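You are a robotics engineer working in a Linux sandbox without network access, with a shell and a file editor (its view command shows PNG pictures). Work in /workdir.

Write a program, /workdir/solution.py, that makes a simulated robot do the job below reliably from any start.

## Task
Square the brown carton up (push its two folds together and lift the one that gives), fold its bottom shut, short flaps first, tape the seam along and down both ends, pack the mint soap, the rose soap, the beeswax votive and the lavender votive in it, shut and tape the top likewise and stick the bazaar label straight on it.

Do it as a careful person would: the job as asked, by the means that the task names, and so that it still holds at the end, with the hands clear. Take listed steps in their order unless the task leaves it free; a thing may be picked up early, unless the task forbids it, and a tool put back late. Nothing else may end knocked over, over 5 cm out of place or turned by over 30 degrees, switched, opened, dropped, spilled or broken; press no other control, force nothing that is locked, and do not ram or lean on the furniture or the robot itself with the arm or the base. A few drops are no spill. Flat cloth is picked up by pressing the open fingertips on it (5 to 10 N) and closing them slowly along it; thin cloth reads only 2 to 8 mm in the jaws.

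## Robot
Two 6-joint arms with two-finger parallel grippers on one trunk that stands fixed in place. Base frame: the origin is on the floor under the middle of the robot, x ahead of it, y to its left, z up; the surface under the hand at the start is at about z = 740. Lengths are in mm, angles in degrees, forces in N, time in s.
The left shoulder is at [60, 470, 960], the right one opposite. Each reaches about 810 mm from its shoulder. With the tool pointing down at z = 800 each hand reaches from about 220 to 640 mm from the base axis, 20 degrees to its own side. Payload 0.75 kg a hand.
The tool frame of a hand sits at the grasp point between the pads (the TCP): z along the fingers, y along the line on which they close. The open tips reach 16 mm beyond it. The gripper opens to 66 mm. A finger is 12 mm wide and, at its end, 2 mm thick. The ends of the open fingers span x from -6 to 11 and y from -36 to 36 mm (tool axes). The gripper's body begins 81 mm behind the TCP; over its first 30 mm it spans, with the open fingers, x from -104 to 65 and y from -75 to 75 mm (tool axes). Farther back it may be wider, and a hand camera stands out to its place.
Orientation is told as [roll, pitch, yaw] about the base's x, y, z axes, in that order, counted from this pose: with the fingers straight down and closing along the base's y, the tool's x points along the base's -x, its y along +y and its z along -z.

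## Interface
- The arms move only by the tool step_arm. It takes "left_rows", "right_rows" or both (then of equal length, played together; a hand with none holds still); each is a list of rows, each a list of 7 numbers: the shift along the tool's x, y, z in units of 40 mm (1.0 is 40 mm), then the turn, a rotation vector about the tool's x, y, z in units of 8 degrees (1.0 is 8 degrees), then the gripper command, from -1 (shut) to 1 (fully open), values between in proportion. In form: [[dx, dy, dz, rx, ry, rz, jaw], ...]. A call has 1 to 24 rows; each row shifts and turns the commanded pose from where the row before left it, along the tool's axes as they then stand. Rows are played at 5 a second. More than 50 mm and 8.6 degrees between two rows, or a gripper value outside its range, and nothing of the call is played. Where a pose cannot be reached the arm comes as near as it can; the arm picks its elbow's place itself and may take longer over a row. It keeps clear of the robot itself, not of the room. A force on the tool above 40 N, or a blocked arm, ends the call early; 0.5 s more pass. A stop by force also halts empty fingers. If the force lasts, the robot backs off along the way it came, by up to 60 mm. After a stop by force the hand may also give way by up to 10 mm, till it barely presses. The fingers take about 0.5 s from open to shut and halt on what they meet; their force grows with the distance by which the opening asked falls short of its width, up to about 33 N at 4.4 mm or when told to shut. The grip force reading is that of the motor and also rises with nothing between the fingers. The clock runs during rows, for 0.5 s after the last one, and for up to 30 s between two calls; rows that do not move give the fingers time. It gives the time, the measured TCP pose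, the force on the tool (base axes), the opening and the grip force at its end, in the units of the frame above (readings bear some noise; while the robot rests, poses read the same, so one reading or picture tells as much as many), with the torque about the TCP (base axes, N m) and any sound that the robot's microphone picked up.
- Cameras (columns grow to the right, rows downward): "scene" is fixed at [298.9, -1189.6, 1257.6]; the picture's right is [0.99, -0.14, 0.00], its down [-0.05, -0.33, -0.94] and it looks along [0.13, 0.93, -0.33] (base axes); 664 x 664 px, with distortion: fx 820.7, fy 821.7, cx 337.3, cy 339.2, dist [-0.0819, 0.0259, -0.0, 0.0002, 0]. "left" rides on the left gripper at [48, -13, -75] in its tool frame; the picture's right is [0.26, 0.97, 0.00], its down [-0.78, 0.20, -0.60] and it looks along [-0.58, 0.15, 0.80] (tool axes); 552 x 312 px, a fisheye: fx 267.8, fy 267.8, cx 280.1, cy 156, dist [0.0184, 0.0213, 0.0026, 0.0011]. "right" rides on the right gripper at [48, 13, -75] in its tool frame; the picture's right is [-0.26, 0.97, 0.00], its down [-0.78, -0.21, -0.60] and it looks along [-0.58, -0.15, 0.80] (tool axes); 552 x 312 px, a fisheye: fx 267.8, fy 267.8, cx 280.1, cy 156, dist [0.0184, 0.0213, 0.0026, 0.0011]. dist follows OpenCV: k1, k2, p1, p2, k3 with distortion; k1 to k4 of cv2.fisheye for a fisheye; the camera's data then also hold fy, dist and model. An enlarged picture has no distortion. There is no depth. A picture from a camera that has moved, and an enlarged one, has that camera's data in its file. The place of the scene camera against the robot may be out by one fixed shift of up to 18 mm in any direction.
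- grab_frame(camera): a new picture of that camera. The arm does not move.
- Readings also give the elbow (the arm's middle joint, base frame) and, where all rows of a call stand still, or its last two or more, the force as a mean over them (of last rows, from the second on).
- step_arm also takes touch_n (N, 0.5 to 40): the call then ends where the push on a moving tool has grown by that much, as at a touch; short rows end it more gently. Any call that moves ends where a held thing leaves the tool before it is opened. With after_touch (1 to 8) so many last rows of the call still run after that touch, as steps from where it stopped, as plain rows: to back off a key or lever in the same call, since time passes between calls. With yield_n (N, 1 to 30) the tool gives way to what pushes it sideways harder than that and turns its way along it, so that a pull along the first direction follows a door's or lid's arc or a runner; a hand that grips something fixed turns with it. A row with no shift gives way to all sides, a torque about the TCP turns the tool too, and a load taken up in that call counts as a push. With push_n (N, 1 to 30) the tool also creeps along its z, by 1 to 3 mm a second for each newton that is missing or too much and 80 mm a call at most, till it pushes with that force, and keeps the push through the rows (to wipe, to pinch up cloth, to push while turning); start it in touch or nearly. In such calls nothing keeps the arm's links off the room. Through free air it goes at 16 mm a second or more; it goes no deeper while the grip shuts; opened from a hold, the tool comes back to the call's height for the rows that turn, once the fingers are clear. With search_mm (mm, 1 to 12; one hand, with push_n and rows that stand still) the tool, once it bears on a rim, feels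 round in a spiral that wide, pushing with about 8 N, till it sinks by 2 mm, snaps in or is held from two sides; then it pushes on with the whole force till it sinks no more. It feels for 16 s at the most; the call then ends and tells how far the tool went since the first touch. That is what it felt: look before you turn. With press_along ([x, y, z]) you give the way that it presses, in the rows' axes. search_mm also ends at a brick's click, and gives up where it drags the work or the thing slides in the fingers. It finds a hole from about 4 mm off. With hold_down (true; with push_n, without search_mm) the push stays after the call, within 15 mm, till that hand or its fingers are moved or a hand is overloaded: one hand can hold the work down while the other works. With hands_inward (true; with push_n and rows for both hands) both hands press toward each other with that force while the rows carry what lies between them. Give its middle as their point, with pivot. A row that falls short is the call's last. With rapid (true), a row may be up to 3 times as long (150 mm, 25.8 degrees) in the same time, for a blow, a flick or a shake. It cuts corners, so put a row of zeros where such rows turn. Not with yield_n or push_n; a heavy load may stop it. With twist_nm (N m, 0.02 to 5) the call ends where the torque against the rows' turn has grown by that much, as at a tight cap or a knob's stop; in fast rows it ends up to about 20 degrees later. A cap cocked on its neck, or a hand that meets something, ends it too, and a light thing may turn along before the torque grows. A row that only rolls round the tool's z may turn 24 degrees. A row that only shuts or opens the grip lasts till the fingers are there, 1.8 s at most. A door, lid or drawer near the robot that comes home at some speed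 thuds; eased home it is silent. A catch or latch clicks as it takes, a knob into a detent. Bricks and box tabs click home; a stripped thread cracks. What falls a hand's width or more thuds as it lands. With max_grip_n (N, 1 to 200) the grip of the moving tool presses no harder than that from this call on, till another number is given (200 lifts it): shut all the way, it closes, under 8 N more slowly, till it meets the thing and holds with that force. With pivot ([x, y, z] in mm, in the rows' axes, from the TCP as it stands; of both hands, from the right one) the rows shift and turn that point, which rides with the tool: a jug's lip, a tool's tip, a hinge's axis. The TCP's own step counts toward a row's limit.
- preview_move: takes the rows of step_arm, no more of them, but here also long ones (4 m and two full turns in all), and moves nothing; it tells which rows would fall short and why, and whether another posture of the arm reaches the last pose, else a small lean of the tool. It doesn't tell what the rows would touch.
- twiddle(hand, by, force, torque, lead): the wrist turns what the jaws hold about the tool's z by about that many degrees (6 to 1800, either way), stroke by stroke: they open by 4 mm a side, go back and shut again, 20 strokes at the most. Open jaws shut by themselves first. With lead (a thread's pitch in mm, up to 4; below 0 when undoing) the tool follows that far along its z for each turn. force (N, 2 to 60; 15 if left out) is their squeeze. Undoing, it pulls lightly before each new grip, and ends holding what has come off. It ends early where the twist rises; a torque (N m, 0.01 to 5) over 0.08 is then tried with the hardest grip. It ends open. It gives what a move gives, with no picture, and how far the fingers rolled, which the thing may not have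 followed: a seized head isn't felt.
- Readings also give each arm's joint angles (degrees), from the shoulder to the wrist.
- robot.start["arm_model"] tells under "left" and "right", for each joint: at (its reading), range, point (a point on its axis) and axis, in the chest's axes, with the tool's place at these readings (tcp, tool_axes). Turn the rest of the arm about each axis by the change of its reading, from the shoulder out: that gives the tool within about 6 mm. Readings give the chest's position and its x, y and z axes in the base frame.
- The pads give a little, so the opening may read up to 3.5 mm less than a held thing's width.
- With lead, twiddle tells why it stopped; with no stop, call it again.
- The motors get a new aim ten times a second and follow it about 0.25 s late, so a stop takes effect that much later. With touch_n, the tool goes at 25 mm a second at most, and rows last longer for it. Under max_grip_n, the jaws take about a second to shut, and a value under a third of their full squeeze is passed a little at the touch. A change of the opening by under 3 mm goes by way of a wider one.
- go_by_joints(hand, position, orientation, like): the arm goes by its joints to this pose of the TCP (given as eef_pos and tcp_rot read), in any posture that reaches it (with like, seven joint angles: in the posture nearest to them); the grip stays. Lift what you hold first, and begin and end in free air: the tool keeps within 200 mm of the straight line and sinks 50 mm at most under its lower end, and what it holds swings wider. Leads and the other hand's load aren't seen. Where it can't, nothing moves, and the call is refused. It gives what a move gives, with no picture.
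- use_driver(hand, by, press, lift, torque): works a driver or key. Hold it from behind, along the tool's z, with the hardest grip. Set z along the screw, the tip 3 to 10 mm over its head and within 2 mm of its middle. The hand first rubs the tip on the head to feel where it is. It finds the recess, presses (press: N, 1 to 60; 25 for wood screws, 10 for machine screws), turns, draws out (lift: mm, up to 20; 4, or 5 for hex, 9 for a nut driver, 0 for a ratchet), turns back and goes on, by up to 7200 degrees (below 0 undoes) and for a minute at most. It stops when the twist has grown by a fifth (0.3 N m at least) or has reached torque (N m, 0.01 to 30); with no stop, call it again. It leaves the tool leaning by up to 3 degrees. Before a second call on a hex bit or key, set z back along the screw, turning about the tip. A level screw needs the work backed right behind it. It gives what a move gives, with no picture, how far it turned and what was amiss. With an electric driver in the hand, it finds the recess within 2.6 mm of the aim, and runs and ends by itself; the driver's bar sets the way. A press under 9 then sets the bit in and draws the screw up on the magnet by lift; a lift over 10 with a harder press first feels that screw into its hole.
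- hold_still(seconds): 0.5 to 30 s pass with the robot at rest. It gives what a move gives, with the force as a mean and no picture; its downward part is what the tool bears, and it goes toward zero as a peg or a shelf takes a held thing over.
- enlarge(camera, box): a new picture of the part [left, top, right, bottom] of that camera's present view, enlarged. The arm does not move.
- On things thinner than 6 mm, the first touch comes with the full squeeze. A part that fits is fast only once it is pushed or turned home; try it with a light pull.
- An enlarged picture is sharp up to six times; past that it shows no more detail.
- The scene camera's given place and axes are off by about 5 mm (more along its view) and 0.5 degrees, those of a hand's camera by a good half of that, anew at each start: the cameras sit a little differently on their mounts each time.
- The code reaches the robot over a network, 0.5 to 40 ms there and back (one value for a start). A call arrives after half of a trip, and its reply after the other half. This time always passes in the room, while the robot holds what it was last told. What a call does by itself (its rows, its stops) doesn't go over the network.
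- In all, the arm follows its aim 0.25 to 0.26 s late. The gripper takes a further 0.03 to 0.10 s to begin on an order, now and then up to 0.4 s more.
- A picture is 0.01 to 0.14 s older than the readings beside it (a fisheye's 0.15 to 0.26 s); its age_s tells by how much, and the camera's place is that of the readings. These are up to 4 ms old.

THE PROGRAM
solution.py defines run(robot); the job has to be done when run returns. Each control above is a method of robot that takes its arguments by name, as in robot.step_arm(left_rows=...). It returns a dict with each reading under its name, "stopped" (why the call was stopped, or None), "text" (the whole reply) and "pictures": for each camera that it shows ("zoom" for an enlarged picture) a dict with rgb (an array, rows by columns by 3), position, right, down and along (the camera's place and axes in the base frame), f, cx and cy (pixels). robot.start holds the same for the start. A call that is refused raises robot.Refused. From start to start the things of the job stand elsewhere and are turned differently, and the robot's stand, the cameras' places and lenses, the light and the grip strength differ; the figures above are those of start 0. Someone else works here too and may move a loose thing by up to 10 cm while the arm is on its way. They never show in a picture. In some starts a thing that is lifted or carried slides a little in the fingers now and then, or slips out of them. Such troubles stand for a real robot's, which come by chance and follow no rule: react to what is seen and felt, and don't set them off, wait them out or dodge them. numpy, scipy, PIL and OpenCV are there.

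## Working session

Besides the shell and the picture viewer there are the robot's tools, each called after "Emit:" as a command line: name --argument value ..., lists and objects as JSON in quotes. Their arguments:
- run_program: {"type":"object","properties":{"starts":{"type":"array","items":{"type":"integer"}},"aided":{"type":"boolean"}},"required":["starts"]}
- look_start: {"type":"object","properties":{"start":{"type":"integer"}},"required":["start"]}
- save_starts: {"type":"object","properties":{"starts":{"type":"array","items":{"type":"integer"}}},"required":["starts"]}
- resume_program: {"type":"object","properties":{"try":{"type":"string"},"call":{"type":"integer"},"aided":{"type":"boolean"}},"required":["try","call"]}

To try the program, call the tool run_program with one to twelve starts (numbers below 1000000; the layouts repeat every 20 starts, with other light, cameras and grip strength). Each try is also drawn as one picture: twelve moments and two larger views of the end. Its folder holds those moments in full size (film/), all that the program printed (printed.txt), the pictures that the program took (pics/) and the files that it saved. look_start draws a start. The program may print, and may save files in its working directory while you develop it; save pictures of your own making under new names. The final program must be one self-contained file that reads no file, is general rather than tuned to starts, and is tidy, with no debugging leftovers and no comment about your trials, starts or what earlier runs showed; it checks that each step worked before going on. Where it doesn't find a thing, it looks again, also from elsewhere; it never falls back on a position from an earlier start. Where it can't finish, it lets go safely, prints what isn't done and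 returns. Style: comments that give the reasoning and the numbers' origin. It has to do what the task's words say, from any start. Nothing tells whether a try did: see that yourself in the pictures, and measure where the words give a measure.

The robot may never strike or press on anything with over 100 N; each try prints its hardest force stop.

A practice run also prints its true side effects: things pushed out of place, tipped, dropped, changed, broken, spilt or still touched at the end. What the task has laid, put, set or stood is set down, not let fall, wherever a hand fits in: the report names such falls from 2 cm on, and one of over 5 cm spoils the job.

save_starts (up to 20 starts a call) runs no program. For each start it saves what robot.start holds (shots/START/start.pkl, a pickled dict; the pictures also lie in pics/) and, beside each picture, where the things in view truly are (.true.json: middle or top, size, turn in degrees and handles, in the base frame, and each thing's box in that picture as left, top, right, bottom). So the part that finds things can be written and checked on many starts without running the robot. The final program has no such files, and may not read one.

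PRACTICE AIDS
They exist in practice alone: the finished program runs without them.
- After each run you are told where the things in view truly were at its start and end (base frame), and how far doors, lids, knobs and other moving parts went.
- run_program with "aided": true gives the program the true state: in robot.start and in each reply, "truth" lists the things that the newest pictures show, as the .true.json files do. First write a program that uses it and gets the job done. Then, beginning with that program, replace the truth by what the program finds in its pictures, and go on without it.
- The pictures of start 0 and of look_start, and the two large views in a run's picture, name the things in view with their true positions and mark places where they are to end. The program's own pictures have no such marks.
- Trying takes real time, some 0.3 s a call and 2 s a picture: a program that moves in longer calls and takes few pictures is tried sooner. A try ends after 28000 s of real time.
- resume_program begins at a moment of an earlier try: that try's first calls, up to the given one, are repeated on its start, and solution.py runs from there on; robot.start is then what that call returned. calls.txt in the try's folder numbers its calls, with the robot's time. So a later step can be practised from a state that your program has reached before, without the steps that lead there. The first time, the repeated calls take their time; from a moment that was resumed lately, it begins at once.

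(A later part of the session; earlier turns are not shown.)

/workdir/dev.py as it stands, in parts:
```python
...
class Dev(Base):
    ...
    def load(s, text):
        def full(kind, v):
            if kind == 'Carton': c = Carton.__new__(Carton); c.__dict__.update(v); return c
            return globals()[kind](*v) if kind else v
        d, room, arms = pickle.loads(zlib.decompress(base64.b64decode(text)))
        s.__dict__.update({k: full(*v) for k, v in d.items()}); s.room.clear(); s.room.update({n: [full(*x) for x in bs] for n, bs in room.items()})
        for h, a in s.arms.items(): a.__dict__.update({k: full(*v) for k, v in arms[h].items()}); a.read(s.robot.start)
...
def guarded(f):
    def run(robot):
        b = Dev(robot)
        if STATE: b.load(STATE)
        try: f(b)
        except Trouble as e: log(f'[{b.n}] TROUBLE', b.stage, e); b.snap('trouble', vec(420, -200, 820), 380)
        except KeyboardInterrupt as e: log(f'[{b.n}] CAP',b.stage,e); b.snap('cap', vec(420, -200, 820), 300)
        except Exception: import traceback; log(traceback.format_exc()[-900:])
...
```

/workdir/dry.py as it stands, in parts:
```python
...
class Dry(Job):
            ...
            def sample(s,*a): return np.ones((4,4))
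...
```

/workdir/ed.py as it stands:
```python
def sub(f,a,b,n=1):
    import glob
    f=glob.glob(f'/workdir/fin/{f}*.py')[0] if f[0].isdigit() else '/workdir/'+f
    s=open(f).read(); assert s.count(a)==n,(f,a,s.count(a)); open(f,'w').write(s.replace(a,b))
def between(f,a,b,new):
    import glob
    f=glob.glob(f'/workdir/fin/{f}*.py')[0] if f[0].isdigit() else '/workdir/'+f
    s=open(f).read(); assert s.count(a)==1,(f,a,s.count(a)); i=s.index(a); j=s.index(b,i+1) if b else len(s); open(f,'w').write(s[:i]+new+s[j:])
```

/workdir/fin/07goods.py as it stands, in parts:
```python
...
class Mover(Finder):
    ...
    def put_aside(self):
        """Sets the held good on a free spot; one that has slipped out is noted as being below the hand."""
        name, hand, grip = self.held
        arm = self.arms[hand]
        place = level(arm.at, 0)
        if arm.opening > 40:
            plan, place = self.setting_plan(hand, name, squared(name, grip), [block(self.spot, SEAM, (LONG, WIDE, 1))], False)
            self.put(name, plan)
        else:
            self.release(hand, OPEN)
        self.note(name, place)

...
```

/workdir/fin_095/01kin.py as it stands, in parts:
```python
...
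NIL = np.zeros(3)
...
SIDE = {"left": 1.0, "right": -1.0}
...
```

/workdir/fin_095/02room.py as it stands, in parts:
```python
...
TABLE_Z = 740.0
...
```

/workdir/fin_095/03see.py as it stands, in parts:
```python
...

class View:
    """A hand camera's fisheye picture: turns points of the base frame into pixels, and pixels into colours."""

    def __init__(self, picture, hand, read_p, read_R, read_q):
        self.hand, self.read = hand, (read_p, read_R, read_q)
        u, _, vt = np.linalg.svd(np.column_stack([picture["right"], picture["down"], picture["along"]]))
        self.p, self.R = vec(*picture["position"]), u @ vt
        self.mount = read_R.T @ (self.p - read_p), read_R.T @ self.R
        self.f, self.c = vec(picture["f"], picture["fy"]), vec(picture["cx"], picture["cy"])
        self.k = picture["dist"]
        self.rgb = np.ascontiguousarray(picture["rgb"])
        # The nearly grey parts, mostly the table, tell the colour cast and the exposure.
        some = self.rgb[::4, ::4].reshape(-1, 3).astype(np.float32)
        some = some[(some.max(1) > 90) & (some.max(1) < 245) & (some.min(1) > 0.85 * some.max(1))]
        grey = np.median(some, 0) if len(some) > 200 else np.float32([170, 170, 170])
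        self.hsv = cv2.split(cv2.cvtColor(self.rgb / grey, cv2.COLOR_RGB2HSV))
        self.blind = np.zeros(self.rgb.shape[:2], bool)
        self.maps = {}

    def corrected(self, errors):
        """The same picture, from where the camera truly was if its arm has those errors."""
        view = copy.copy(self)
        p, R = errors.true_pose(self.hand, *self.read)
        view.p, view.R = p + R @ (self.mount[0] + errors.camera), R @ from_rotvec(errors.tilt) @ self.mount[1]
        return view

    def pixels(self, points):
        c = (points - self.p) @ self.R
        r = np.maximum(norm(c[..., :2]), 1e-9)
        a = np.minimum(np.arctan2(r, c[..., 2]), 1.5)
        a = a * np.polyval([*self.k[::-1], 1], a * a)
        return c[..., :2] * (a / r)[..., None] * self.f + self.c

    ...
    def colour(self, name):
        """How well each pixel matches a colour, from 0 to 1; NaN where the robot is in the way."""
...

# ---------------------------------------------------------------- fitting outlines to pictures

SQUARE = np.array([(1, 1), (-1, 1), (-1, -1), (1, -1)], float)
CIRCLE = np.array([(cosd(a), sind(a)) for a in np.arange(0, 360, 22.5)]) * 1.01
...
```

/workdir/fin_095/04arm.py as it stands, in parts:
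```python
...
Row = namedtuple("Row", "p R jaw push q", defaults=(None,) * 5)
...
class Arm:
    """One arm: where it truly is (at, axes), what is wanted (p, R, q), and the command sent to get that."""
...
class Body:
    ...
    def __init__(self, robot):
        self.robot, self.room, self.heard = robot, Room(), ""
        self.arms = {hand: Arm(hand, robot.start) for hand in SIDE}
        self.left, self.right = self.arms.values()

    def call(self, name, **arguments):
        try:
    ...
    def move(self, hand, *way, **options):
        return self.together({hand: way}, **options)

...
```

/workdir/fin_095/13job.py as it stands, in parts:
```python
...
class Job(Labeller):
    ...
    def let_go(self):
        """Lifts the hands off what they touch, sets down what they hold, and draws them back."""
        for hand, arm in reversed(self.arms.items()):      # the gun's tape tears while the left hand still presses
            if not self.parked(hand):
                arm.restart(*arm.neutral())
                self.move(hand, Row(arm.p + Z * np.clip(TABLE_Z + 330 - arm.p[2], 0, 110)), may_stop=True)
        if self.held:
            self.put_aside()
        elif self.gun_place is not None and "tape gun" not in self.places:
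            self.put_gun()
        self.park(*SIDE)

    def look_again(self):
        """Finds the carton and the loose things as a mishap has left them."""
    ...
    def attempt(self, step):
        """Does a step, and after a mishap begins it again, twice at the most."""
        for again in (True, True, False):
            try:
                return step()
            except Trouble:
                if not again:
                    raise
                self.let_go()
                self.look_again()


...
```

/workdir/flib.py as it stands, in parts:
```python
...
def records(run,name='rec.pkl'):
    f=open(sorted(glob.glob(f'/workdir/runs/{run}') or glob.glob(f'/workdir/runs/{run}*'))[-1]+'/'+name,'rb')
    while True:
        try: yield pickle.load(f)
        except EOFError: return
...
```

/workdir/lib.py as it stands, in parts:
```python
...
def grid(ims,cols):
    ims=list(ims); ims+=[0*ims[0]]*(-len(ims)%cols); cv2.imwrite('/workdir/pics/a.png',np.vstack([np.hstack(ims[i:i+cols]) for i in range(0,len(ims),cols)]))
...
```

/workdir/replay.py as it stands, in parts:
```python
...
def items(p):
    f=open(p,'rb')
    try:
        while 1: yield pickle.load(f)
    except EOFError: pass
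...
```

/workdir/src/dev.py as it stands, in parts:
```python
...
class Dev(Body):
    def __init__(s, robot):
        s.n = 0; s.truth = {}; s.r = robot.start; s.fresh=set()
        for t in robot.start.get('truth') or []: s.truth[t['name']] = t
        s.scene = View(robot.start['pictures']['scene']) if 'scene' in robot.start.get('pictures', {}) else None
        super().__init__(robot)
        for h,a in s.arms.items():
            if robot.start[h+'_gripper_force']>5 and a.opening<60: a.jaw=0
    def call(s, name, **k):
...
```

View /workdir/pics/a.png

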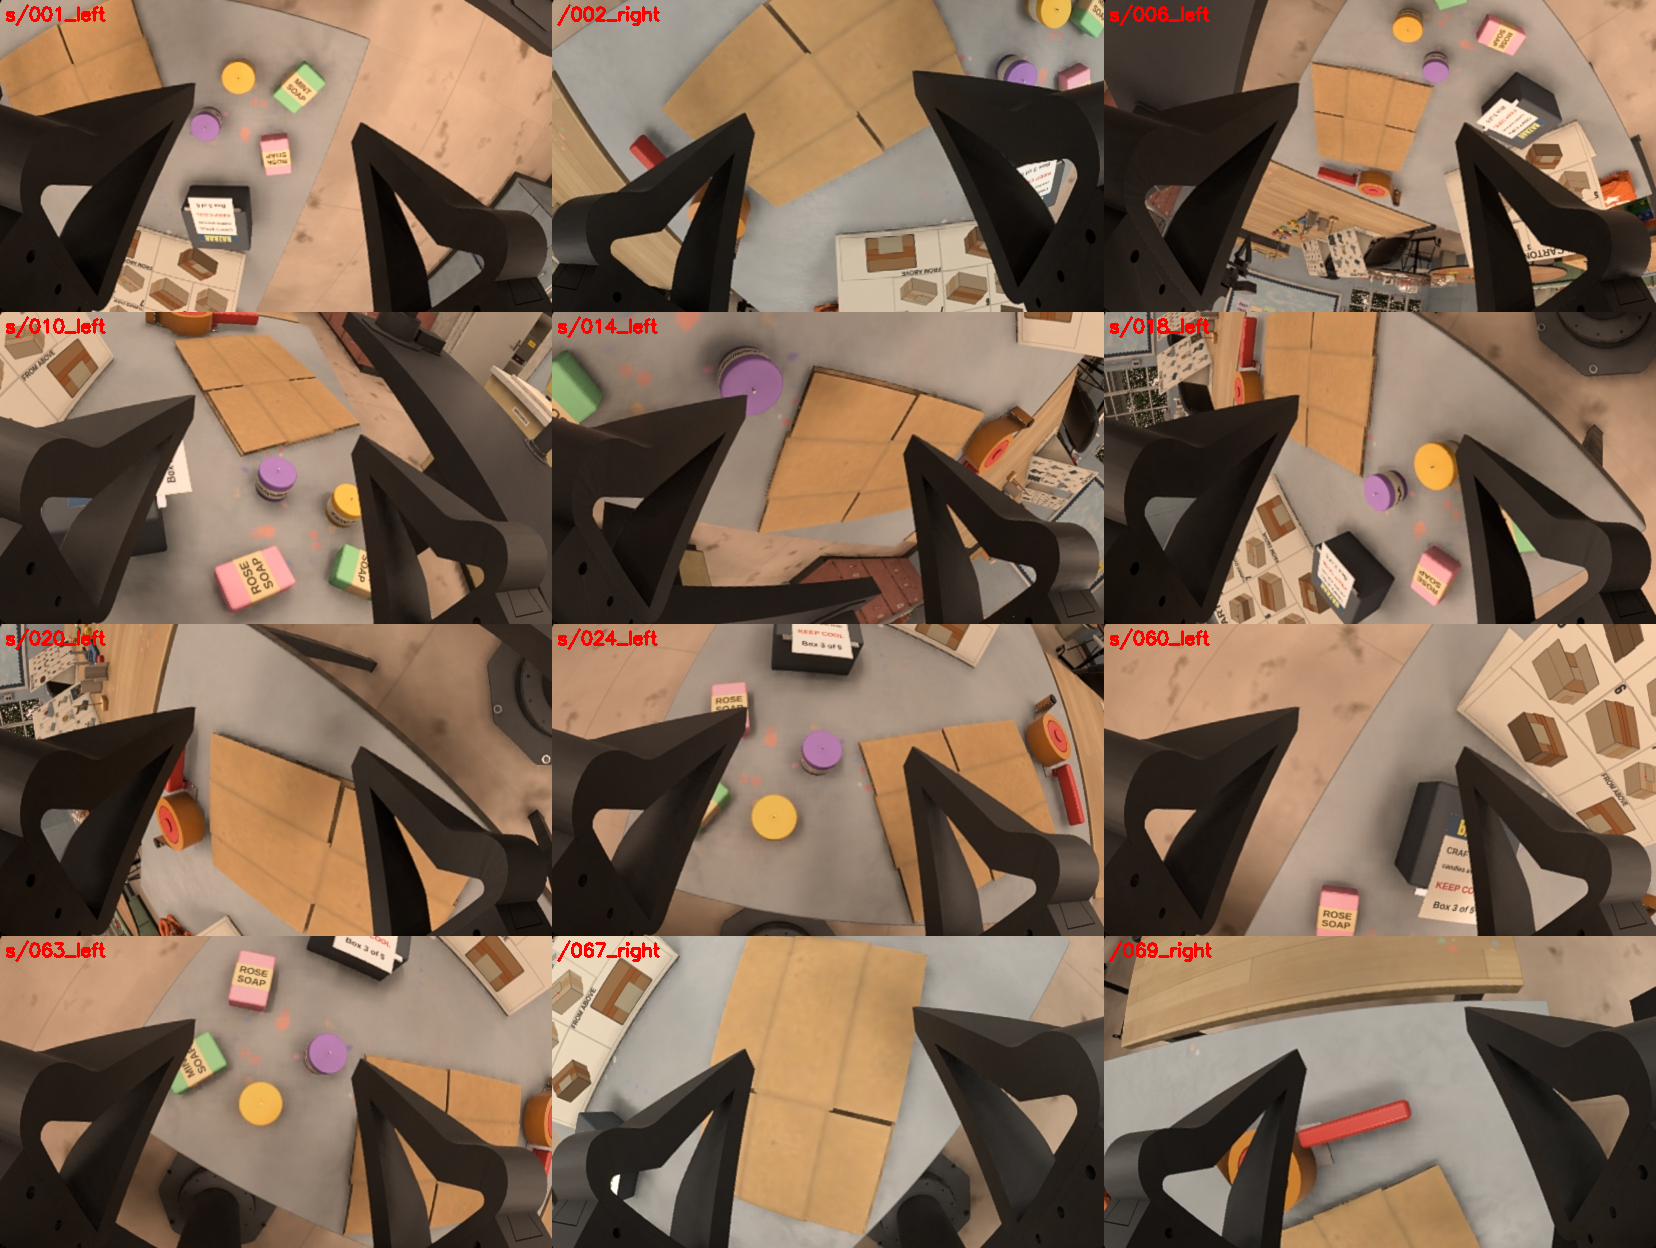

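```bash
cd /workdir && cat > /tmp/w1.py <<'E'
import cv2,glob,numpy as np,sys
def grey(rgb):
    some = rgb[::4, ::4].reshape(-1, 3).astype(np.float32)
    some = some[(some.max(1) > 90) & (some.max(1) < 245) & (some.min(1) > 0.85 * some.max(1))]
    return (np.median(some, 0) if len(some) > 200 else np.float32([170, 170, 170])), len(some)
for f,pt,tb in (('001_left',(205,125),(300,160)),('010_left',(277,160),(240,180)),('024_left',(269,124),(270,230)),('063_left',(327,117),(290,130)),('002_right',(470,72),(100,40))):
    rgb=cv2.imread(f'runs/095_start128/pics/{f}.png')[...,::-1].copy()
    g,n=grey(rgb); v=np.float32(rgb[pt[1]-6,pt[0]-6]); t=np.float32(rgb[tb[1],tb[0]])
    print(f,g,n,'table',t,round(t.min()/t.max(),3),'votive',v,cv2.cvtColor((v/g)[None,None],cv2.COLOR_RGB2HSV).round(2),cv2.cvtColor((v/t)[None,None],cv2.COLOR_RGB2HSV).round(2))
E
python3 /tmp/w1.py; ls runs | tail -70 | tr '\n' ' '; cat /tmp/r5.py; cat /tmp/st.py; ls shots | tr '\n' ' '
```

```text
001_left [170. 170. 170.] 123 table [183. 158. 139.] 0.76 votive [189. 128. 174.] [[[314.75   0.32   1.11]]] [[[270.25   0.35   1.25]]]
010_left [170. 170. 170.] 7 table [187. 158. 137.] 0.733 votive [197. 134. 183.] [[[313.33   0.32   1.16]]] [[[265.27   0.37   1.34]]]
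024_left [170. 170. 170.] 3 table [142. 123. 107.] 0.754 votive [181. 123. 168.] [[[313.45   0.32   1.06]]] [[[268.91   0.36   1.57]]]
063_left [170. 170. 170.] 4 table [156. 137. 122.] 0.782 votive [186. 127. 171.] [[[315.25   0.32   1.09]]] [[[273.54   0.34   1.4 ]]]
002_right [162. 156. 148.] 3026 table [166. 160. 152.] 0.916 votive [134.  99. 144.] [[[274.14   0.35   0.97]]] [[[274.41   0.35   0.95]]]
094_start77 094_start79 094_start81 094_start82 094_start84 094_start88 094_start93 094_start95 095_start120 095_start121 095_start122 095_start123 095_start124 095_start125 095_start126 095_start127 095_start128 095_start129 095_start130 095_start131 sv0_ sv103_ sv12_ sv13_ sv14_ sv15_ sv17_ sv18_ sv19_ sv1_ sv21_ sv2_ sv32_ sv33_ sv37_ sv3_ sv41_ sv43_ sv44_ sv48_ sv49_ sv4_ sv50_ sv52_ sv54_ sv55_ sv57_ sv59_ sv5_ sv60_ sv61_ sv62_ sv63_ sv64_ sv65_ sv67_ sv68_ sv69_ sv6_ sv71_ sv73_ sv74_ sv75_ sv76_ sv78_ sv7_ sv80_ sv83_ sv8_ sv9_ from st import *
S=sorted(int(p.split('/sv')[1].split('_')[0]) for p in glob.glob('/workdir/runs/sv*_'))
def get(s):
    places,E=pickle.load(open(f'/workdir/runs/sv{s}_/cal.pkl','rb'))
    return places,[v.corrected(Errors.of(E[v.hand])) for v in load_views(f'sv{s}_')]
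if __name__=='__main__':
  R=[]
  for s in S:
    places,V=get(s)
    R.append([fit(lambda p: seen_parts(V,{**places,n:p},[n]),places[n],(20,20,15),(3,)).share for n in KINDS]+[fit(lambda p: seen_parts(V,{**places,n:p},[n])[j::2],places[n],(20,20,15),(3,)).share for n in ('label','tape gun') for j in (0,1)])
  R=np.array(R)
  for j,n in enumerate([*KINDS,'white','black','red','tape']): print(f'{n:16s} {np.median(R[:,j]):.2f}',*[f'{S[i]}:{R[i,j]:.2f}' for i in np.argsort(R[:,j])[:5]])
import sys; sys.path.insert(0,'/workdir')
from flib import *
import base64,zlib
def state(run,n,views=True):
    """Job with the state of checkpoint <= n"""
    n0,ck=max((int(os.path.basename(p).split('_')[1]),p) for p in glob.glob(f'/workdir/runs/{run}/ck_*') if int(os.path.basename(p).split('_')[1])<=n)
    return load(open(ck).read(),next(r for i,nm,k,r in list(records(run))[n0-1::-1] if 'left_eef_pos' in r))
def load(text,start):
    class Rb: pass
    Rb.start=start; s=Job(Rb)
    def full(kind,v):
        if kind=='Carton': c=Carton.__new__(Carton); c.__dict__.update(v); return c
        return globals()[kind](*v) if kind else v
    d,room,arms=pickle.loads(zlib.decompress(base64.b64decode(text)))
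    s.__dict__.update({k:full(*v) for k,v in d.items()}); s.room.clear(); s.room.update({n:[full(*x) for x in bs] for n,bs in room.items()})
    for h,a in s.arms.items(): a.__dict__.update({k:full(*v) for k,v in arms[h].items()}); a.read(start)
    return s
0 1 10 11 12 13 14 15 16 17 18 19 2 3 4 5 6 7 8 9 
```

```bash
cd /workdir; cat flib.py; grep -n "View(" fin/*.py dev.py dry.py /tmp/r*.py /tmp/g14.py | head -20; cat ed.py; cat > /tmp/w2.py <<'E'
from st import *
import json
seen={}
for d in sorted(glob.glob('/workdir/runs/0*_start*')):
    s=int(d.split('start')[1])
    if os.path.exists(d+'/pics/000_left.json'):
        j=json.load(open(d+'/pics/000_left.json'))
        if j['along'][2]<-0.7 and 1050<j['position'][2]<1200 and 100<j['position'][1]<200 and s not in seen: seen[s]=d
print(len(seen))
def view(d,h):
    j=json.load(open(f'{d}/pics/000_{h}.json')); j['rgb']=cv2.imread(f'{d}/pics/000_{h}.png')[...,::-1]
    return View(j,h,NIL,np.eye(3),np.zeros(6))
def cast(v):
    pts=np.stack(np.meshgrid(np.arange(350,700,8.),np.arange(-560,200,8.),[TABLE_Z]),-1)[:,:,0]
    px=v.pixels(pts); c=np.stack([sample(ch,px) for ch in cv2.split(np.float32(v.rgb))],-1).reshape(-1,3)
    c=c[(c.max(1)>90)&(c.max(1)<245)]
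    c=c/c.mean(1)[:,None]; c=c[np.argsort(c[:,2]/c[:,0])]
    k=np.median(c[len(c)*6//10:],0)
    return k,len(c),(np.abs(c/k-1).max(1)<0.04).mean()
if __name__=='__main__':
  R=[]
  for s,d in sorted(seen.items()):
    for h in SIDE:
        k,n,sh=cast(view(d,h)); R.append((k[2]/k[0],k[1]/np.sqrt(k[0]*k[2]),n,sh,s,h))
  for key in (0,1,2,3):
    R.sort(key=lambda r:r[key]); print(key,*[f'{r[4]}{r[5][0]}:{r[key]:.2f}' for r in R[:8]+R[len(R)//2:][:1]+R[-5:]])
E
cd /tmp && python3 w2.py
```

```text
import json,glob,pickle,sys,time,os
for f in sorted(glob.glob('/workdir/fin/*.py')): exec(compile(open(f).read(),f,'exec'))
np.set_printoptions(suppress=True,linewidth=200,precision=1)
def truth(s):
    T={}
    for f in glob.glob(f'/workdir/shots/{s}/pics/*.true.json'):
        d=json.load(open(f))
        for t in (d if isinstance(d,list) else d['things']): T[t['name']]=t
    return T
def draw(view,groups,k=1.0,pitch=4):
    im=cv2.resize(view.rgb[...,::-1],None,fx=k,fy=k,interpolation=cv2.INTER_CUBIC).copy()
    for boxes in groups:
        i,l,n=map(np.concatenate,zip(outline(view,boxes,(),False,pitch),outline(view,boxes,(),True,pitch)))
        if len(i):
            for p in view.pixels(placed(boxes,i,l)): cv2.circle(im,tuple(int(a) for a in ((p+.5)*k-.5)*8),6,(255,0,0),-1,cv2.LINE_AA,3)
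    return im
def grid(ims,cols):
    ims=list(ims); ims+=[0*ims[0]]*(-len(ims)%cols); cv2.imwrite('/workdir/pics/a.png',np.vstack([np.hstack(ims[i:i+cols]) for i in range(0,len(ims),cols)]))
def records(run,name='rec.pkl'):
    f=open(sorted(glob.glob(f'/workdir/runs/{run}') or glob.glob(f'/workdir/runs/{run}*'))[-1]+'/'+name,'rb')
    while True:
        try: yield pickle.load(f)
        except EOFError: return
def load_views(run,errors=None):
    out=[]
    for d in records(run,'views.pkl'):
        h=d['hand']; rd,op,er=d['arms'][h]
        E={k:Errors.of(a[2]) if errors is None else errors[k] for k,a in d['arms'].items()}
        v=View(d['pic'],h,*rd).corrected(E[h])
        for k,(r,o,_) in d['arms'].items():
            pts,rad=arm_balls(k,r[2]+E[k].joints,hand_balls(k,o)); v.hide(pts[0],rad)
        v.info=d; out.append(v)
    return out
def true_places(T):
    P={}
    if 'brown carton back wall' in T:
        az=T['brown carton inside']['yaw']; P['flat carton']=vec(*(np.array(T['brown carton back wall']['centre'])-heading(az)*75)[:2],az)
    for n,m,d in [(g,g,0) for g in GOODS]+[('tape gun','red tape gun',0),('label','bazaar label',90)]:
        if m in T: P[n]=vec(*T[m]['centre'][:2],T[m]['yaw']+d)
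    return P
def cal(s):
    pl,E=pickle.load(open(f'/tmp/cal{s}.pkl','rb')); return pl,{h:Errors.of(E[h]) for h in E}
def trace(run,a,b):
    """(n, name, kwargs, reply, {hand:(tip,axes)}) with the calibrated errors"""
    E=None
    for d in records(run,'views.pkl'): E={k:Errors.of(x[2]) for k,x in d['arms'].items()}
    for n,name,k,r in records(run):
        if a<=n<=b and 'left_eef_pos' in r:
            out={}
            for h in SIDE:
                arm=Arm(h,r); arm.correct(E[h]); out[h]=(arm.tip,arm.axes)
            yield n,name,k,r,out

def versus(c,info,end):
    """errors of a fitted standing carton against the fresh truth: per flap (hinge error, angle error)"""
    out=[]
    for n in ('left','right','front','back'):
        m=f'brown carton {n} {end} flap'
        if m in info['truth']:
            t=info['truth'][m]; k=min(range(4),key=lambda k:norm(c.hinge(k)-t['pivot'])); out.append((k,c.hinge(k)-t['pivot'],round(t['now']),round(c.folds[k]-t['now'])))
    return ' '.join(f'{k}:{d.round()} {a}{e:+d}' for k,d,a,e in sorted(out,key=lambda o:o[0]))
fin/04arm.py:300:        view = View(self.call("grab_frame", camera=hand)["pictures"][hand], hand, *arm.reading).corrected(arm.errors)
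def sub(f,a,b,n=1):
    import glob
    f=glob.glob(f'/workdir/fin/{f}*.py')[0] if f[0].isdigit() else '/workdir/'+f
    s=open(f).read(); assert s.count(a)==n,(f,a,s.count(a)); open(f,'w').write(s.replace(a,b))
def between(f,a,b,new):
    import glob
    f=glob.glob(f'/workdir/fin/{f}*.py')[0] if f[0].isdigit() else '/workdir/'+f
    s=open(f).read(); assert s.count(a)==1,(f,a,s.count(a)); i=s.index(a); j=s.index(b,i+1) if b else len(s); open(f,'w').write(s[:i]+new+s[j:])
22
0 128l:0.77 131l:0.81 48l:0.87 59r:0.88 48r:0.88 68l:0.89 131r:0.90 59l:0.90 62l:0.94 127l:1.01 50r:1.02 127r:1.02 54l:1.03 54r:1.04
1 127r:0.98 70r:0.99 73r:0.99 128l:0.99 125l:1.00 80l:1.00 73l:1.00 80r:1.00 59l:1.01 62l:1.04 62r:1.04 67r:1.04 131l:1.04 68r:1.04
2 125l:1062.00 68l:1200.00 77l:1262.00 48l:1277.00 130r:1409.00 50l:1457.00 54l:1471.00 62l:1491.00 128l:2038.00 88r:2816.00 68r:2816.00 82r:2837.00 131r:2846.00 59r:2951.00
3 67l:0.34 54l:0.35 60l:0.35 70l:0.36 72r:0.36 130l:0.36 72l:0.37 122l:0.38 82l:0.46 62r:0.61 125r:0.76 125l:0.80 48l:0.81 130r:0.82
```

```bash
cd /tmp && (time python3 r5.py) 2>&1 | grep -v "^$" | head -13; cd /workdir && cat > /tmp/e1.py <<'E'
from ed import *
sub('03','def __init__(self, picture, hand, read_p, read_R, read_q):','def __init__(self, picture, hand, read_p, read_R, read_q, cast=(1, 1, 1)):')
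sub('03','''        # The nearly grey parts, mostly the table, tell the colour cast and the exposure.
        some = self.rgb[::4, ::4].reshape(-1, 3).astype(np.float32)
        some = some[(some.max(1) > 90) & (some.max(1) < 245) & (some.min(1) > 0.85 * some.max(1))]
        grey = np.median(some, 0) if len(some) > 200 else np.float32([170, 170, 170])
''','''        # The parts that are nearly grey but for the camera's colour cast, mostly the table, tell the light.
        some = well_exposed(self.rgb[::4, ::4])
        some = some[(some / cast).min(1) > 0.85 * (some / cast).max(1)]
        grey = np.median(some, 0) if len(some) > 200 else np.float32(cast) * 170
''')
sub('03','''class View:
''','''def well_exposed(rgb):
    colours = np.float32(rgb).reshape(-1, 3)
    return colours[(colours.max(1) > 90) & (colours.max(1) < 245)]


class View:
''')
sub('03','''

# ---------------------------------------------------------------- fitting outlines''','''

def colour_cast(view):
    """The colour that a camera gives the grey table, from a view down on it. What covers the table is mostly warmer."""
    points = np.stack(np.meshgrid(np.arange(350, 700, 8), np.arange(-560, 200, 8)), -1) @ [X, Y] + Z * TABLE_Z
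    colours = well_exposed(sample(np.float32(view.rgb), view.pixels(points)))
    blueness = colours[:, 2] / colours.sum(1)
    grey = np.median(colours[blueness >= np.quantile(blueness, 0.6)], 0)
    return grey / grey.mean()


# ---------------------------------------------------------------- fitting outlines''')
sub('04','''        self.left, self.right = self.arms.values()
''','''        self.left, self.right = self.arms.values()
        self.casts = {hand: colour_cast(View(robot.start["pictures"][hand], hand, *arm.reading)) for hand, arm in self.arms.items()}
''')
sub('04','''        arm = self.arms[hand]
        view = View(self.call("grab_frame", camera=hand)["pictures"][hand], hand, *arm.reading).corrected(arm.errors)
''','''        arm, picture = self.arms[hand], self.call("grab_frame", camera=hand)["pictures"][hand]
        view = View(picture, hand, *arm.reading, self.casts[hand]).corrected(arm.errors)
''')
sub('flib.py','''    out=[]
    for d in records(run,'views.pkl'):
''','''    out=[]; casts={}
    for d in records(run,'views.pkl'):
''')
sub('flib.py',"        v=View(d['pic'],h,*rd).corrected(E[h])","        if h not in casts: casts[h]=colour_cast(View(d['pic'],h,*rd))\n        v=View(d['pic'],h,*rd,casts[h]).corrected(E[h]); v.cast=casts[h]")
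sub('13','''                self.move(hand, Row(arm.p + Z * np.clip(TABLE_Z + 330 - arm.p[2], 0, 110)), may_stop=True)
''','''                rise = np.clip(TABLE_Z + 330 - arm.p[2], 0, 110)
                with suppress(Trouble):      # a stretched arm gets only part of the way
                    for _ in range(4):
                        self.move(hand, Row(arm.p + Z * rise / 4))
''')
between('13','''        """Does a step, and after a mishap begins it again, twice at the most."""''','''

def run(robot):''','''        """Does a step, and after a mishap begins it again, three times at the most."""
        for mishaps in range(4):
            try:
                if mishaps:
                    self.let_go()
                    self.look_again()
                return step()
            except Trouble:
                if mishaps == 3:
                    raise
''')
E
PYTHONPATH=. python3 /tmp/e1.py; cd /tmp; python3 r5.py; sed -n 1,200p /workdir/dev.py | cut -c1-220 | head -90; grep -n "pictures\|start" /workdir/dry.py | head
```

```text
flat carton      0.95 9:0.82 49:0.84 69:0.84 18:0.86 78:0.87
tape gun         0.66 69:0.56 61:0.58 78:0.58 44:0.58 1:0.59
label            0.71 69:0.57 9:0.59 63:0.61 65:0.64 33:0.65
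beeswax votive   0.94 63:0.80 7:0.84 71:0.84 15:0.85 80:0.86
lavender votive  0.98 63:0.68 33:0.80 9:0.85 13:0.87 73:0.88
mint soap        0.90 63:0.65 9:0.80 33:0.80 62:0.81 69:0.82
rose soap        0.89 78:0.62 63:0.66 61:0.70 62:0.79 71:0.80
white            0.90 69:0.69 71:0.78 68:0.80 9:0.81 37:0.82
black            0.60 63:0.42 9:0.48 69:0.50 33:0.50 65:0.53
red              0.67 64:0.54 1:0.55 21:0.55 61:0.56 50:0.56
tape             0.66 41:0.54 69:0.59 67:0.61 61:0.62 13:0.62
real	2m2.260s
user	1m58.353s
flat carton      0.95 9:0.82 49:0.83 69:0.84 18:0.86 78:0.88
tape gun         0.66 69:0.56 78:0.56 44:0.58 61:0.58 41:0.59
label            0.72 69:0.56 65:0.64 33:0.65 37:0.66 67:0.67
beeswax votive   0.94 7:0.85 62:0.85 71:0.85 80:0.86 15:0.86
lavender votive  0.98 33:0.80 13:0.87 73:0.89 2:0.91 0:0.91
mint soap        0.90 33:0.80 62:0.81 69:0.82 63:0.82 59:0.83
rose soap        0.89 78:0.62 61:0.71 63:0.77 62:0.78 67:0.78
white            0.90 69:0.69 71:0.78 68:0.81 37:0.82 78:0.82
black            0.60 69:0.49 33:0.51 65:0.52 43:0.54 63:0.54
red              0.67 64:0.53 21:0.54 1:0.55 61:0.56 50:0.56
tape             0.66 41:0.54 69:0.59 75:0.62 67:0.62 61:0.62


import pickle, base64, time, zlib
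np.set_printoptions(suppress=True, linewidth=200, precision=1)
LOG = open('log.txt', 'w'); REC = open('rec.pkl', 'wb'); VIEWS = open('views.pkl', 'wb')
def log(*a): print(*a, file=LOG, flush=True)
Base = [c for c in list(globals().values()) if isinstance(c, type) and issubclass(c, Body)][-1]
class Dev(Base):
    def __init__(s, robot):
        s.n = 0; s.truth = {}; s.fresh = set(); s.stage = ''; s.t = 0
        for t in robot.start.get('truth') or []: s.truth[t['name']] = t
        super().__init__(robot)
    def call(s, name, **k):
        s.n += 1
        r = super().call(name, **k); s.t = r.get('t', s.t)
        pickle.dump((s.n, name, k, {a: x for a, x in r.items() if a not in ('pictures', 'arm_model', 'text')}), REC); REC.flush()
        if r.get('pictures'): s.fresh = set(t['name'] for t in r.get('truth') or [])
        for t in r.get('truth') or []: s.truth[t['name']] = t
        if set((r.get('heard') or 'rip').split(', ')) - {'rip'}: log(f'  [{s.n}] heard', r['heard'])
        for a in r:
            if 'out of reach' in a: log(f'  [{s.n}] SHORT',a[:5],r[a][:90])
        if r.get('stopped'): log(f'  [{s.n}] STOP', r['stopped'][:80])
        if name == 'grab_frame' and k['camera'] != 'scene':
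            h = k['camera']
            pickle.dump(dict(n=s.n, stage=s.stage, hand=h, pic=r['pictures'][h], truth=copy.deepcopy(s.truth), fresh=s.fresh,
                             arms={a.hand: (a.reading, a.opening, np.concatenate(a.errors)) for a in s.arms.values()}), VIEWS); VIEWS.flush()
        return r
    def fit_carton(s, *a):
        f = super().fit_carton(*a); log(f'   [{s.n}] see', f.x.round()[:8], round(f.share, 2), f.count); return f
    def begin(s, plan, what):
        if plan and (plan.gap < 3 or plan.worth < -16 or what.startswith('set')):
            z = plan.way[0].R[:, 2]; log(f'   [{s.n}] {plan.hand} {what}: gap {plan.gap:.0f} worth {plan.worth:.0f} az {azimuth(z):.0f} lean {np.degrees(np.arccos(-z[2])):.0f}')
        return super().begin(plan, what)
    def save(s, tag):
        """checkpoint for resume"""
        d = {k: v for k, v in s.__dict__.items() if k not in ('robot', 'arms', 'left', 'right', 'room', 'views')}
        plain = lambda v: ('Carton', v.__dict__) if isinstance(v, Carton) else ('Box', tuple(v)) if isinstance(v, Box) else ('Errors', tuple(v)) if isinstance(v, Errors) else ('Row', tuple(v)) if isinstance(v, Row) else 
        state = ({k: plain(v) for k, v in d.items()}, {n: [plain(x) for x in bs] for n, bs in s.room.items()}, {h: {k: plain(v) for k, v in a.__dict__.items()} for h, a in s.arms.items()})
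        open(f'ck_{s.n}_{tag}.txt', 'w').write(base64.b64encode(zlib.compress(pickle.dumps(state))).decode())
    def load(s, text):
        def full(kind, v):
            if kind == 'Carton': c = Carton.__new__(Carton); c.__dict__.update(v); return c
            return globals()[kind](*v) if kind else v
        d, room, arms = pickle.loads(zlib.decompress(base64.b64decode(text)))
        s.__dict__.update({k: full(*v) for k, v in d.items()}); s.room.clear(); s.room.update({n: [full(*x) for x in bs] for n, bs in room.items()})
        for h, a in s.arms.items(): a.__dict__.update({k: full(*v) for k, v in arms[h].items()}); a.read(s.robot.start)
    def snap(s, name, centre, half=230):
        if not hasattr(s, 'scene'): s.scene = {k: v for k, v in s.call('grab_frame', camera='scene')['pictures']['scene'].items() if k != 'rgb'}
        c = s.scene; d = centre - vec(*c['position']); d = vec(d @ c['right'], d @ c['down'], d @ c['along']); px = d[:2] / d[2] * c['f'] + vec(c['cx'], c['cy'])
        r = min(c['f'] * half / norm(d), 331); px = np.clip(px, r, 663 - r)
        im = s.call('enlarge', camera='scene', box=[int(a) for a in (*(px - r), *(px + r))])['pictures']['zoom']['rgb']
        cv2.imwrite(f's{s.n:03d}_{name}.jpg', np.asarray(im)[..., ::-1])
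    def tell(s, tag=''):
        T = s.truth; g = lambda n, k='now': T.get('brown carton ' + n, {}).get(k, np.nan)
        log(f'[{s.n}] t={s.t:.0f} {tag} | inside', np.array(g('inside', 'centre')), g('inside', 'yaw'), 'tilt', g('inside', 'tilt'), 'walls', [g(n + ' wall') for n in ('left', 'right', 'back')],
            'bottom', [g(n + ' bottom flap') for n in ('left', 'right', 'front', 'back')], 'top', [g(n + ' top flap') for n in ('left', 'right', 'front', 'back')])
def guarded(f):
    def run(robot):
        b = Dev(robot)
        if STATE: b.load(STATE)
        try: f(b)
        except Trouble as e: log(f'[{b.n}] TROUBLE', b.stage, e); b.snap('trouble', vec(420, -200, 820), 380)
        except KeyboardInterrupt as e: log(f'[{b.n}] CAP',b.stage,e); b.snap('cap', vec(420, -200, 820), 300)
        except Exception: import traceback; log(traceback.format_exc()[-900:])
    return run
def guninfo(b, tag=''):
    t = b.truth['red tape gun']; a = b.right; p, R = b.gun; f = getattr(b, 'gun_fit', None)
    log(f'[{b.n}] gun', tag, 'fresh', 'red tape gun' in b.fresh, 'true in tool', a.axes.T @ (vec(*t['centre']) - a.at), 'fit', p, f and (f.x, round(f.share, 2), f.count), 'o', a.opening)
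    log('     ', {k: v for k, v in t.items() if k not in ('name', 'box')})
def traced(name,fmt):
    f=getattr(Dev,name)
    def g(s,*a,**k):
        h=len(s.heard); r=f(s,*a,**k); log(f'    [{s.n}]',name,fmt(s,a,r),s.heard[h:].count('rip') if name!='lay_strip' else ''); return r
    setattr(Dev,name,g)
def unfolded(b,v):
    c=b.carton; s,u=np.meshgrid(np.arange(-200,200,.5),np.arange(-60,60,.5))
    P=c.top+np.clip(s,-113.4,113.4)[...,None]*c.R[:,0]+u[...,None]*c.R[:,1]-Z*np.maximum(np.abs(s)-113.4,0)[...,None]
    px=v.pixels(P).astype(np.float32); im=cv2.remap(v.rgb[...,::-1],px[...,0],px[...,1],cv2.INTER_CUBIC)
    for x in range(-180,201,20): cv2.putText(im,str(x),((x+200)*2-10,10),0,.3,(0,0,0))
    return im
3:st=pickle.load(open('/workdir/shots/0/start.pkl','rb'))
4:class M: start=st
39:        if what.startswith('set the') and 'carton wall 0' not in s.room or what.startswith('set') and plan and plan.way[0].p[2]<900: s.out.append('MOVE '+what[8:12])
```

Emit:
save_starts --starts '[1000,1001,1002,1003,1004,1005,1006,1007,1008,1009,1010,1011,1012,1013,1014,1015,1016,1017,1018,1019]'

```text
shots/1000: start.pkl, pics/000_scene.true.json, pics/000_right.true.json, pics/000_left.true.json
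shots/1001: start.pkl, pics/000_scene.true.json, pics/000_right.true.json, pics/000_left.true.json
shots/1002: start.pkl, pics/000_scene.true.json, pics/000_right.true.json, pics/000_left.true.json
shots/1003: start.pkl, pics/000_scene.true.json, pics/000_right.true.json, pics/000_left.true.json
shots/1004: start.pkl, pics/000_scene.true.json, pics/000_right.true.json, pics/000_left.true.json
shots/1005: start.pkl, pics/000_scene.true.json, pics/000_right.true.json, pics/000_left.true.json
shots/1006: start.pkl, pics/000_scene.true.json, pics/000_right.true.json, pics/000_left.true.json
shots/1007: start.pkl, pics/000_scene.true.json, pics/000_right.true.json, pics/000_left.true.json
shots/1008: start.pkl, pics/000_scene.true.json, pics/000_right.true.json, pics/000_left.true.json
shots/1009: start.pkl, pics/000_scene.true.json, pics/000_right.true.json, pics/000_left.true.json
shots/1010: start.pkl, pics/000_scene.true.json, pics/000_right.true.json, pics/000_left.true.json
shots/1011: start.pkl, pics/000_scene.true.json, pics/000_right.true.json, pics/000_left.true.json
shots/1012: start.pkl, pics/000_scene.true.json, pics/000_right.true.json, pics/000_left.true.json
shots/1013: start.pkl, pics/000_scene.true.json, pics/000_right.true.json, pics/000_left.true.json
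shots/1014: start.pkl, pics/000_scene.true.json, pics/000_right.true.json, pics/000_left.true.json
shots/1015: start.pkl, pics/000_scene.true.json, pics/000_right.true.json, pics/000_left.true.json
shots/1016: start.pkl, pics/000_scene.true.json, pics/000_right.true.json, pics/000_left.true.json
shots/1017: start.pkl, pics/000_scene.true.json, pics/000_right.true.json, pics/000_left.true.json
shots/1018: start.pkl, pics/000_scene.true.json, pics/000_right.true.json, pics/000_left.true.json
shots/1019: start.pkl, pics/000_scene.true.json, pics/000_right.true.json, pics/000_left.true.json
```

Emit:
save_starts --starts '[1020,1021,1022,1023,1024,1025,1026,1027,1028,1029,1030,1031,1032,1033,1034,1035,1036,1037,1038,1039]'

```text
shots/1020: start.pkl, pics/000_scene.true.json, pics/000_right.true.json, pics/000_left.true.json
shots/1021: start.pkl, pics/000_scene.true.json, pics/000_right.true.json, pics/000_left.true.json
shots/1022: start.pkl, pics/000_scene.true.json, pics/000_right.true.json, pics/000_left.true.json
shots/1023: start.pkl, pics/000_scene.true.json, pics/000_right.true.json, pics/000_left.true.json
shots/1024: start.pkl, pics/000_scene.true.json, pics/000_right.true.json, pics/000_left.true.json
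shots/1025: start.pkl, pics/000_scene.true.json, pics/000_right.true.json, pics/000_left.true.json
shots/1026: start.pkl, pics/000_scene.true.json, pics/000_right.true.json, pics/000_left.true.json
shots/1027: start.pkl, pics/000_scene.true.json, pics/000_right.true.json, pics/000_left.true.json
shots/1028: start.pkl, pics/000_scene.true.json, pics/000_right.true.json, pics/000_left.true.json
shots/1029: start.pkl, pics/000_scene.true.json, pics/000_right.true.json, pics/000_left.true.json
shots/1030: start.pkl, pics/000_scene.true.json, pics/000_right.true.json, pics/000_left.true.json
shots/1031: start.pkl, pics/000_scene.true.json, pics/000_right.true.json, pics/000_left.true.json
shots/1032: start.pkl, pics/000_scene.true.json, pics/000_right.true.json, pics/000_left.true.json
shots/1033: start.pkl, pics/000_scene.true.json, pics/000_right.true.json, pics/000_left.true.json
shots/1034: start.pkl, pics/000_scene.true.json, pics/000_right.true.json, pics/000_left.true.json
shots/1035: start.pkl, pics/000_scene.true.json, pics/000_right.true.json, pics/000_left.true.json
shots/1036: start.pkl, pics/000_scene.true.json, pics/000_right.true.json, pics/000_left.true.json
shots/1037: start.pkl, pics/000_scene.true.json, pics/000_right.true.json, pics/000_left.true.json
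shots/1038: start.pkl, pics/000_scene.true.json, pics/000_right.true.json, pics/000_left.true.json
shots/1039: start.pkl, pics/000_scene.true.json, pics/000_right.true.json, pics/000_left.true.json
```

Emit:
save_starts --starts '[1040,1041,1042,1043,1044,1045,1046,1047,1048,1049,1050,1051,1052,1053,1054,1055,1056,1057,1058,1059]'

```text
shots/1040: start.pkl, pics/000_scene.true.json, pics/000_right.true.json, pics/000_left.true.json
shots/1041: start.pkl, pics/000_scene.true.json, pics/000_right.true.json, pics/000_left.true.json
shots/1042: start.pkl, pics/000_scene.true.json, pics/000_right.true.json, pics/000_left.true.json
shots/1043: start.pkl, pics/000_scene.true.json, pics/000_right.true.json, pics/000_left.true.json
shots/1044: start.pkl, pics/000_scene.true.json, pics/000_right.true.json, pics/000_left.true.json
shots/1045: start.pkl, pics/000_scene.true.json, pics/000_right.true.json, pics/000_left.true.json
shots/1046: start.pkl, pics/000_scene.true.json, pics/000_right.true.json, pics/000_left.true.json
shots/1047: start.pkl, pics/000_scene.true.json, pics/000_right.true.json, pics/000_left.true.json
shots/1048: start.pkl, pics/000_scene.true.json, pics/000_right.true.json, pics/000_left.true.json
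shots/1049: start.pkl, pics/000_scene.true.json, pics/000_right.true.json, pics/000_left.true.json
shots/1050: start.pkl, pics/000_scene.true.json, pics/000_right.true.json, pics/000_left.true.json
shots/1051: start.pkl, pics/000_scene.true.json, pics/000_right.true.json, pics/000_left.true.json
shots/1052: start.pkl, pics/000_scene.true.json, pics/000_right.true.json, pics/000_left.true.json
shots/1053: start.pkl, pics/000_scene.true.json, pics/000_right.true.json, pics/000_left.true.json
shots/1054: start.pkl, pics/000_scene.true.json, pics/000_right.true.json, pics/000_left.true.json
shots/1055: start.pkl, pics/000_scene.true.json, pics/000_right.true.json, pics/000_left.true.json
shots/1056: start.pkl, pics/000_scene.true.json, pics/000_right.true.json, pics/000_left.true.json
shots/1057: start.pkl, pics/000_scene.true.json, pics/000_right.true.json, pics/000_left.true.json
shots/1058: start.pkl, pics/000_scene.true.json, pics/000_right.true.json, pics/000_left.true.json
shots/1059: start.pkl, pics/000_scene.true.json, pics/000_right.true.json, pics/000_left.true.json
```

Emit:
save_starts --starts '[1060,1061,1062,1063,1064,1065,1066,1067,1068,1069,1070,1071,1072,1073,1074,1075,1076,1077,1078,1079]'

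```text
shots/1060: start.pkl, pics/000_scene.true.json, pics/000_right.true.json, pics/000_left.true.json
shots/1061: start.pkl, pics/000_scene.true.json, pics/000_right.true.json, pics/000_left.true.json
shots/1062: start.pkl, pics/000_scene.true.json, pics/000_right.true.json, pics/000_left.true.json
shots/1063: start.pkl, pics/000_scene.true.json, pics/000_right.true.json, pics/000_left.true.json
shots/1064: start.pkl, pics/000_scene.true.json, pics/000_right.true.json, pics/000_left.true.json
shots/1065: start.pkl, pics/000_scene.true.json, pics/000_right.true.json, pics/000_left.true.json
shots/1066: start.pkl, pics/000_scene.true.json, pics/000_right.true.json, pics/000_left.true.json
shots/1067: start.pkl, pics/000_scene.true.json, pics/000_right.true.json, pics/000_left.true.json
shots/1068: start.pkl, pics/000_scene.true.json, pics/000_right.true.json, pics/000_left.true.json
shots/1069: start.pkl, pics/000_scene.true.json, pics/000_right.true.json, pics/000_left.true.json
shots/1070: start.pkl, pics/000_scene.true.json, pics/000_right.true.json, pics/000_left.true.json
shots/1071: start.pkl, pics/000_scene.true.json, pics/000_right.true.json, pics/000_left.true.json
shots/1072: start.pkl, pics/000_scene.true.json, pics/000_right.true.json, pics/000_left.true.json
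shots/1073: start.pkl, pics/000_scene.true.json, pics/000_right.true.json, pics/000_left.true.json
shots/1074: start.pkl, pics/000_scene.true.json, pics/000_right.true.json, pics/000_left.true.json
shots/1075: start.pkl, pics/000_scene.true.json, pics/000_right.true.json, pics/000_left.true.json
shots/1076: start.pkl, pics/000_scene.true.json, pics/000_right.true.json, pics/000_left.true.json
shots/1077: start.pkl, pics/000_scene.true.json, pics/000_right.true.json, pics/000_left.true.json
shots/1078: start.pkl, pics/000_scene.true.json, pics/000_right.true.json, pics/000_left.true.json
shots/1079: start.pkl, pics/000_scene.true.json, pics/000_right.true.json, pics/000_left.true.json
```

```bash
cat > /tmp/w3.py <<'E'
from st import *
R=[];VV={}
for d in sorted(glob.glob('/workdir/shots/*')):
    s=int(d.split('/')[-1]); st=pickle.load(open(d+'/start.pkl','rb'))
    for h in SIDE:
        a=Arm(h,st); v=View(st['pictures'][h],h,*a.reading); k=colour_cast(v); v=View(st['pictures'][h],h,*a.reading,k); VV[s,h]=v
        t=v.colour('table')>0.9; g=np.float32(v.rgb[...,1]); e=cv2.erode(np.uint8(t),np.ones((5,5)))>0
        noise=np.median(np.abs(g-cv2.blur(g,(3,3)))[e])
        sharp=np.quantile(np.hypot(cv2.Sobel(g,-1,1,0),cv2.Sobel(g,-1,0,1)),0.99)/np.median(g[t])
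        R.append((k[2]/k[0],k[1]/np.sqrt(k[0]*k[2]),np.median(g[t]),(v.rgb.max(2)>250).mean()*100,noise,sharp,t.mean(),s,h))
if __name__=='__main__':
  for key,nm in enumerate(['b/r','green','grey','clip','noise','sharp','table']):
    R.sort(key=lambda r:r[key]); print(nm,*[f'{r[-2]}{r[-1][0]}:{r[key]:.2f}' for r in R[:6]+R[len(R)//2:][:1]+R[-6:]])
E
cd /tmp; python3 w3.py
```

```text
Traceback (most recent call last):
  File "/tmp/w3.py", line 6, in <module>
    a=Arm(h,st); v=View(st['pictures'][h],h,*a.reading); k=colour_cast(v); v=View(st['pictures'][h],h,*a.reading,k); VV[s,h]=v
                                                           ~~~~~~~~~~~^^^
  File "/workdir/fin/03see.py", line 106, in colour_cast
    grey = np.median(colours[blueness >= np.quantile(blueness, 0.6)], 0)
                                         ~~~~~~~~~~~^^^^^^^^^^^^^^^
    return _quantile_unchecked(
        a, q, axis, out, overwrite_input, method, keepdims, weights)
    return _ureduce(a,
                    func=_quantile_ureduce_func,
    ...<5 lines>...
                    overwrite_input=overwrite_input,
                    method=method)
    r = func(a, **kwargs)
    result = _quantile(arr,
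                       quantiles=q,
    ...<2 lines>...
                       out=out,
                       weights=wgt)
    slices_having_nans = np.isnan(arr[-1, ...])
                                  ~~~^^^^^^^^^
IndexError: index -1 is out of bounds for axis 0 with size 0
```

```bash
cat > /tmp/w4.py <<'E'
from st import *
R=[]
for d in sorted(glob.glob('/workdir/shots/*')):
    s=int(d.split('/')[-1]); st=pickle.load(open(d+'/start.pkl','rb'))
    for h in SIDE:
        a=Arm(h,st); v=View(st['pictures'][h],h,*a.reading)
        points = np.stack(np.meshgrid(np.arange(350, 700, 8), np.arange(-560, 200, 8)), -1) @ [X, Y] + Z * TABLE_Z
        raw=sample(np.float32(v.rgb), v.pixels(points))
        R.append((len(well_exposed(raw)),s,h,v,np.isnan(raw).mean((0,1))))
R.sort(key=lambda r:r[0]); print([(r[:3],r[4]) for r in R[:8]],R[100][:3])
grid([r[3].rgb[::2,::2,::-1] for r in R[:6]],3)
E
cd /tmp; python3 w4.py
```

```text
[((0, 1062, 'left'), array([1., 0., 0.])), ((93, 1050, 'left'), array([0.9, 0. , 0. ])), ((123, 1042, 'left'), array([0.9, 0. , 0. ])), ((628, 13, 'left'), array([0.7, 0. , 0. ])), ((634, 1041, 'right'), array([0.1, 0. , 0. ])), ((743, 1053, 'left'), array([0.6, 0. , 0. ])), ((871, 1028, 'left'), array([0.6, 0. , 0. ])), ((879, 1077, 'left'), array([0.5, 0. , 0. ]))] (2233, 1003, 'left')
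```

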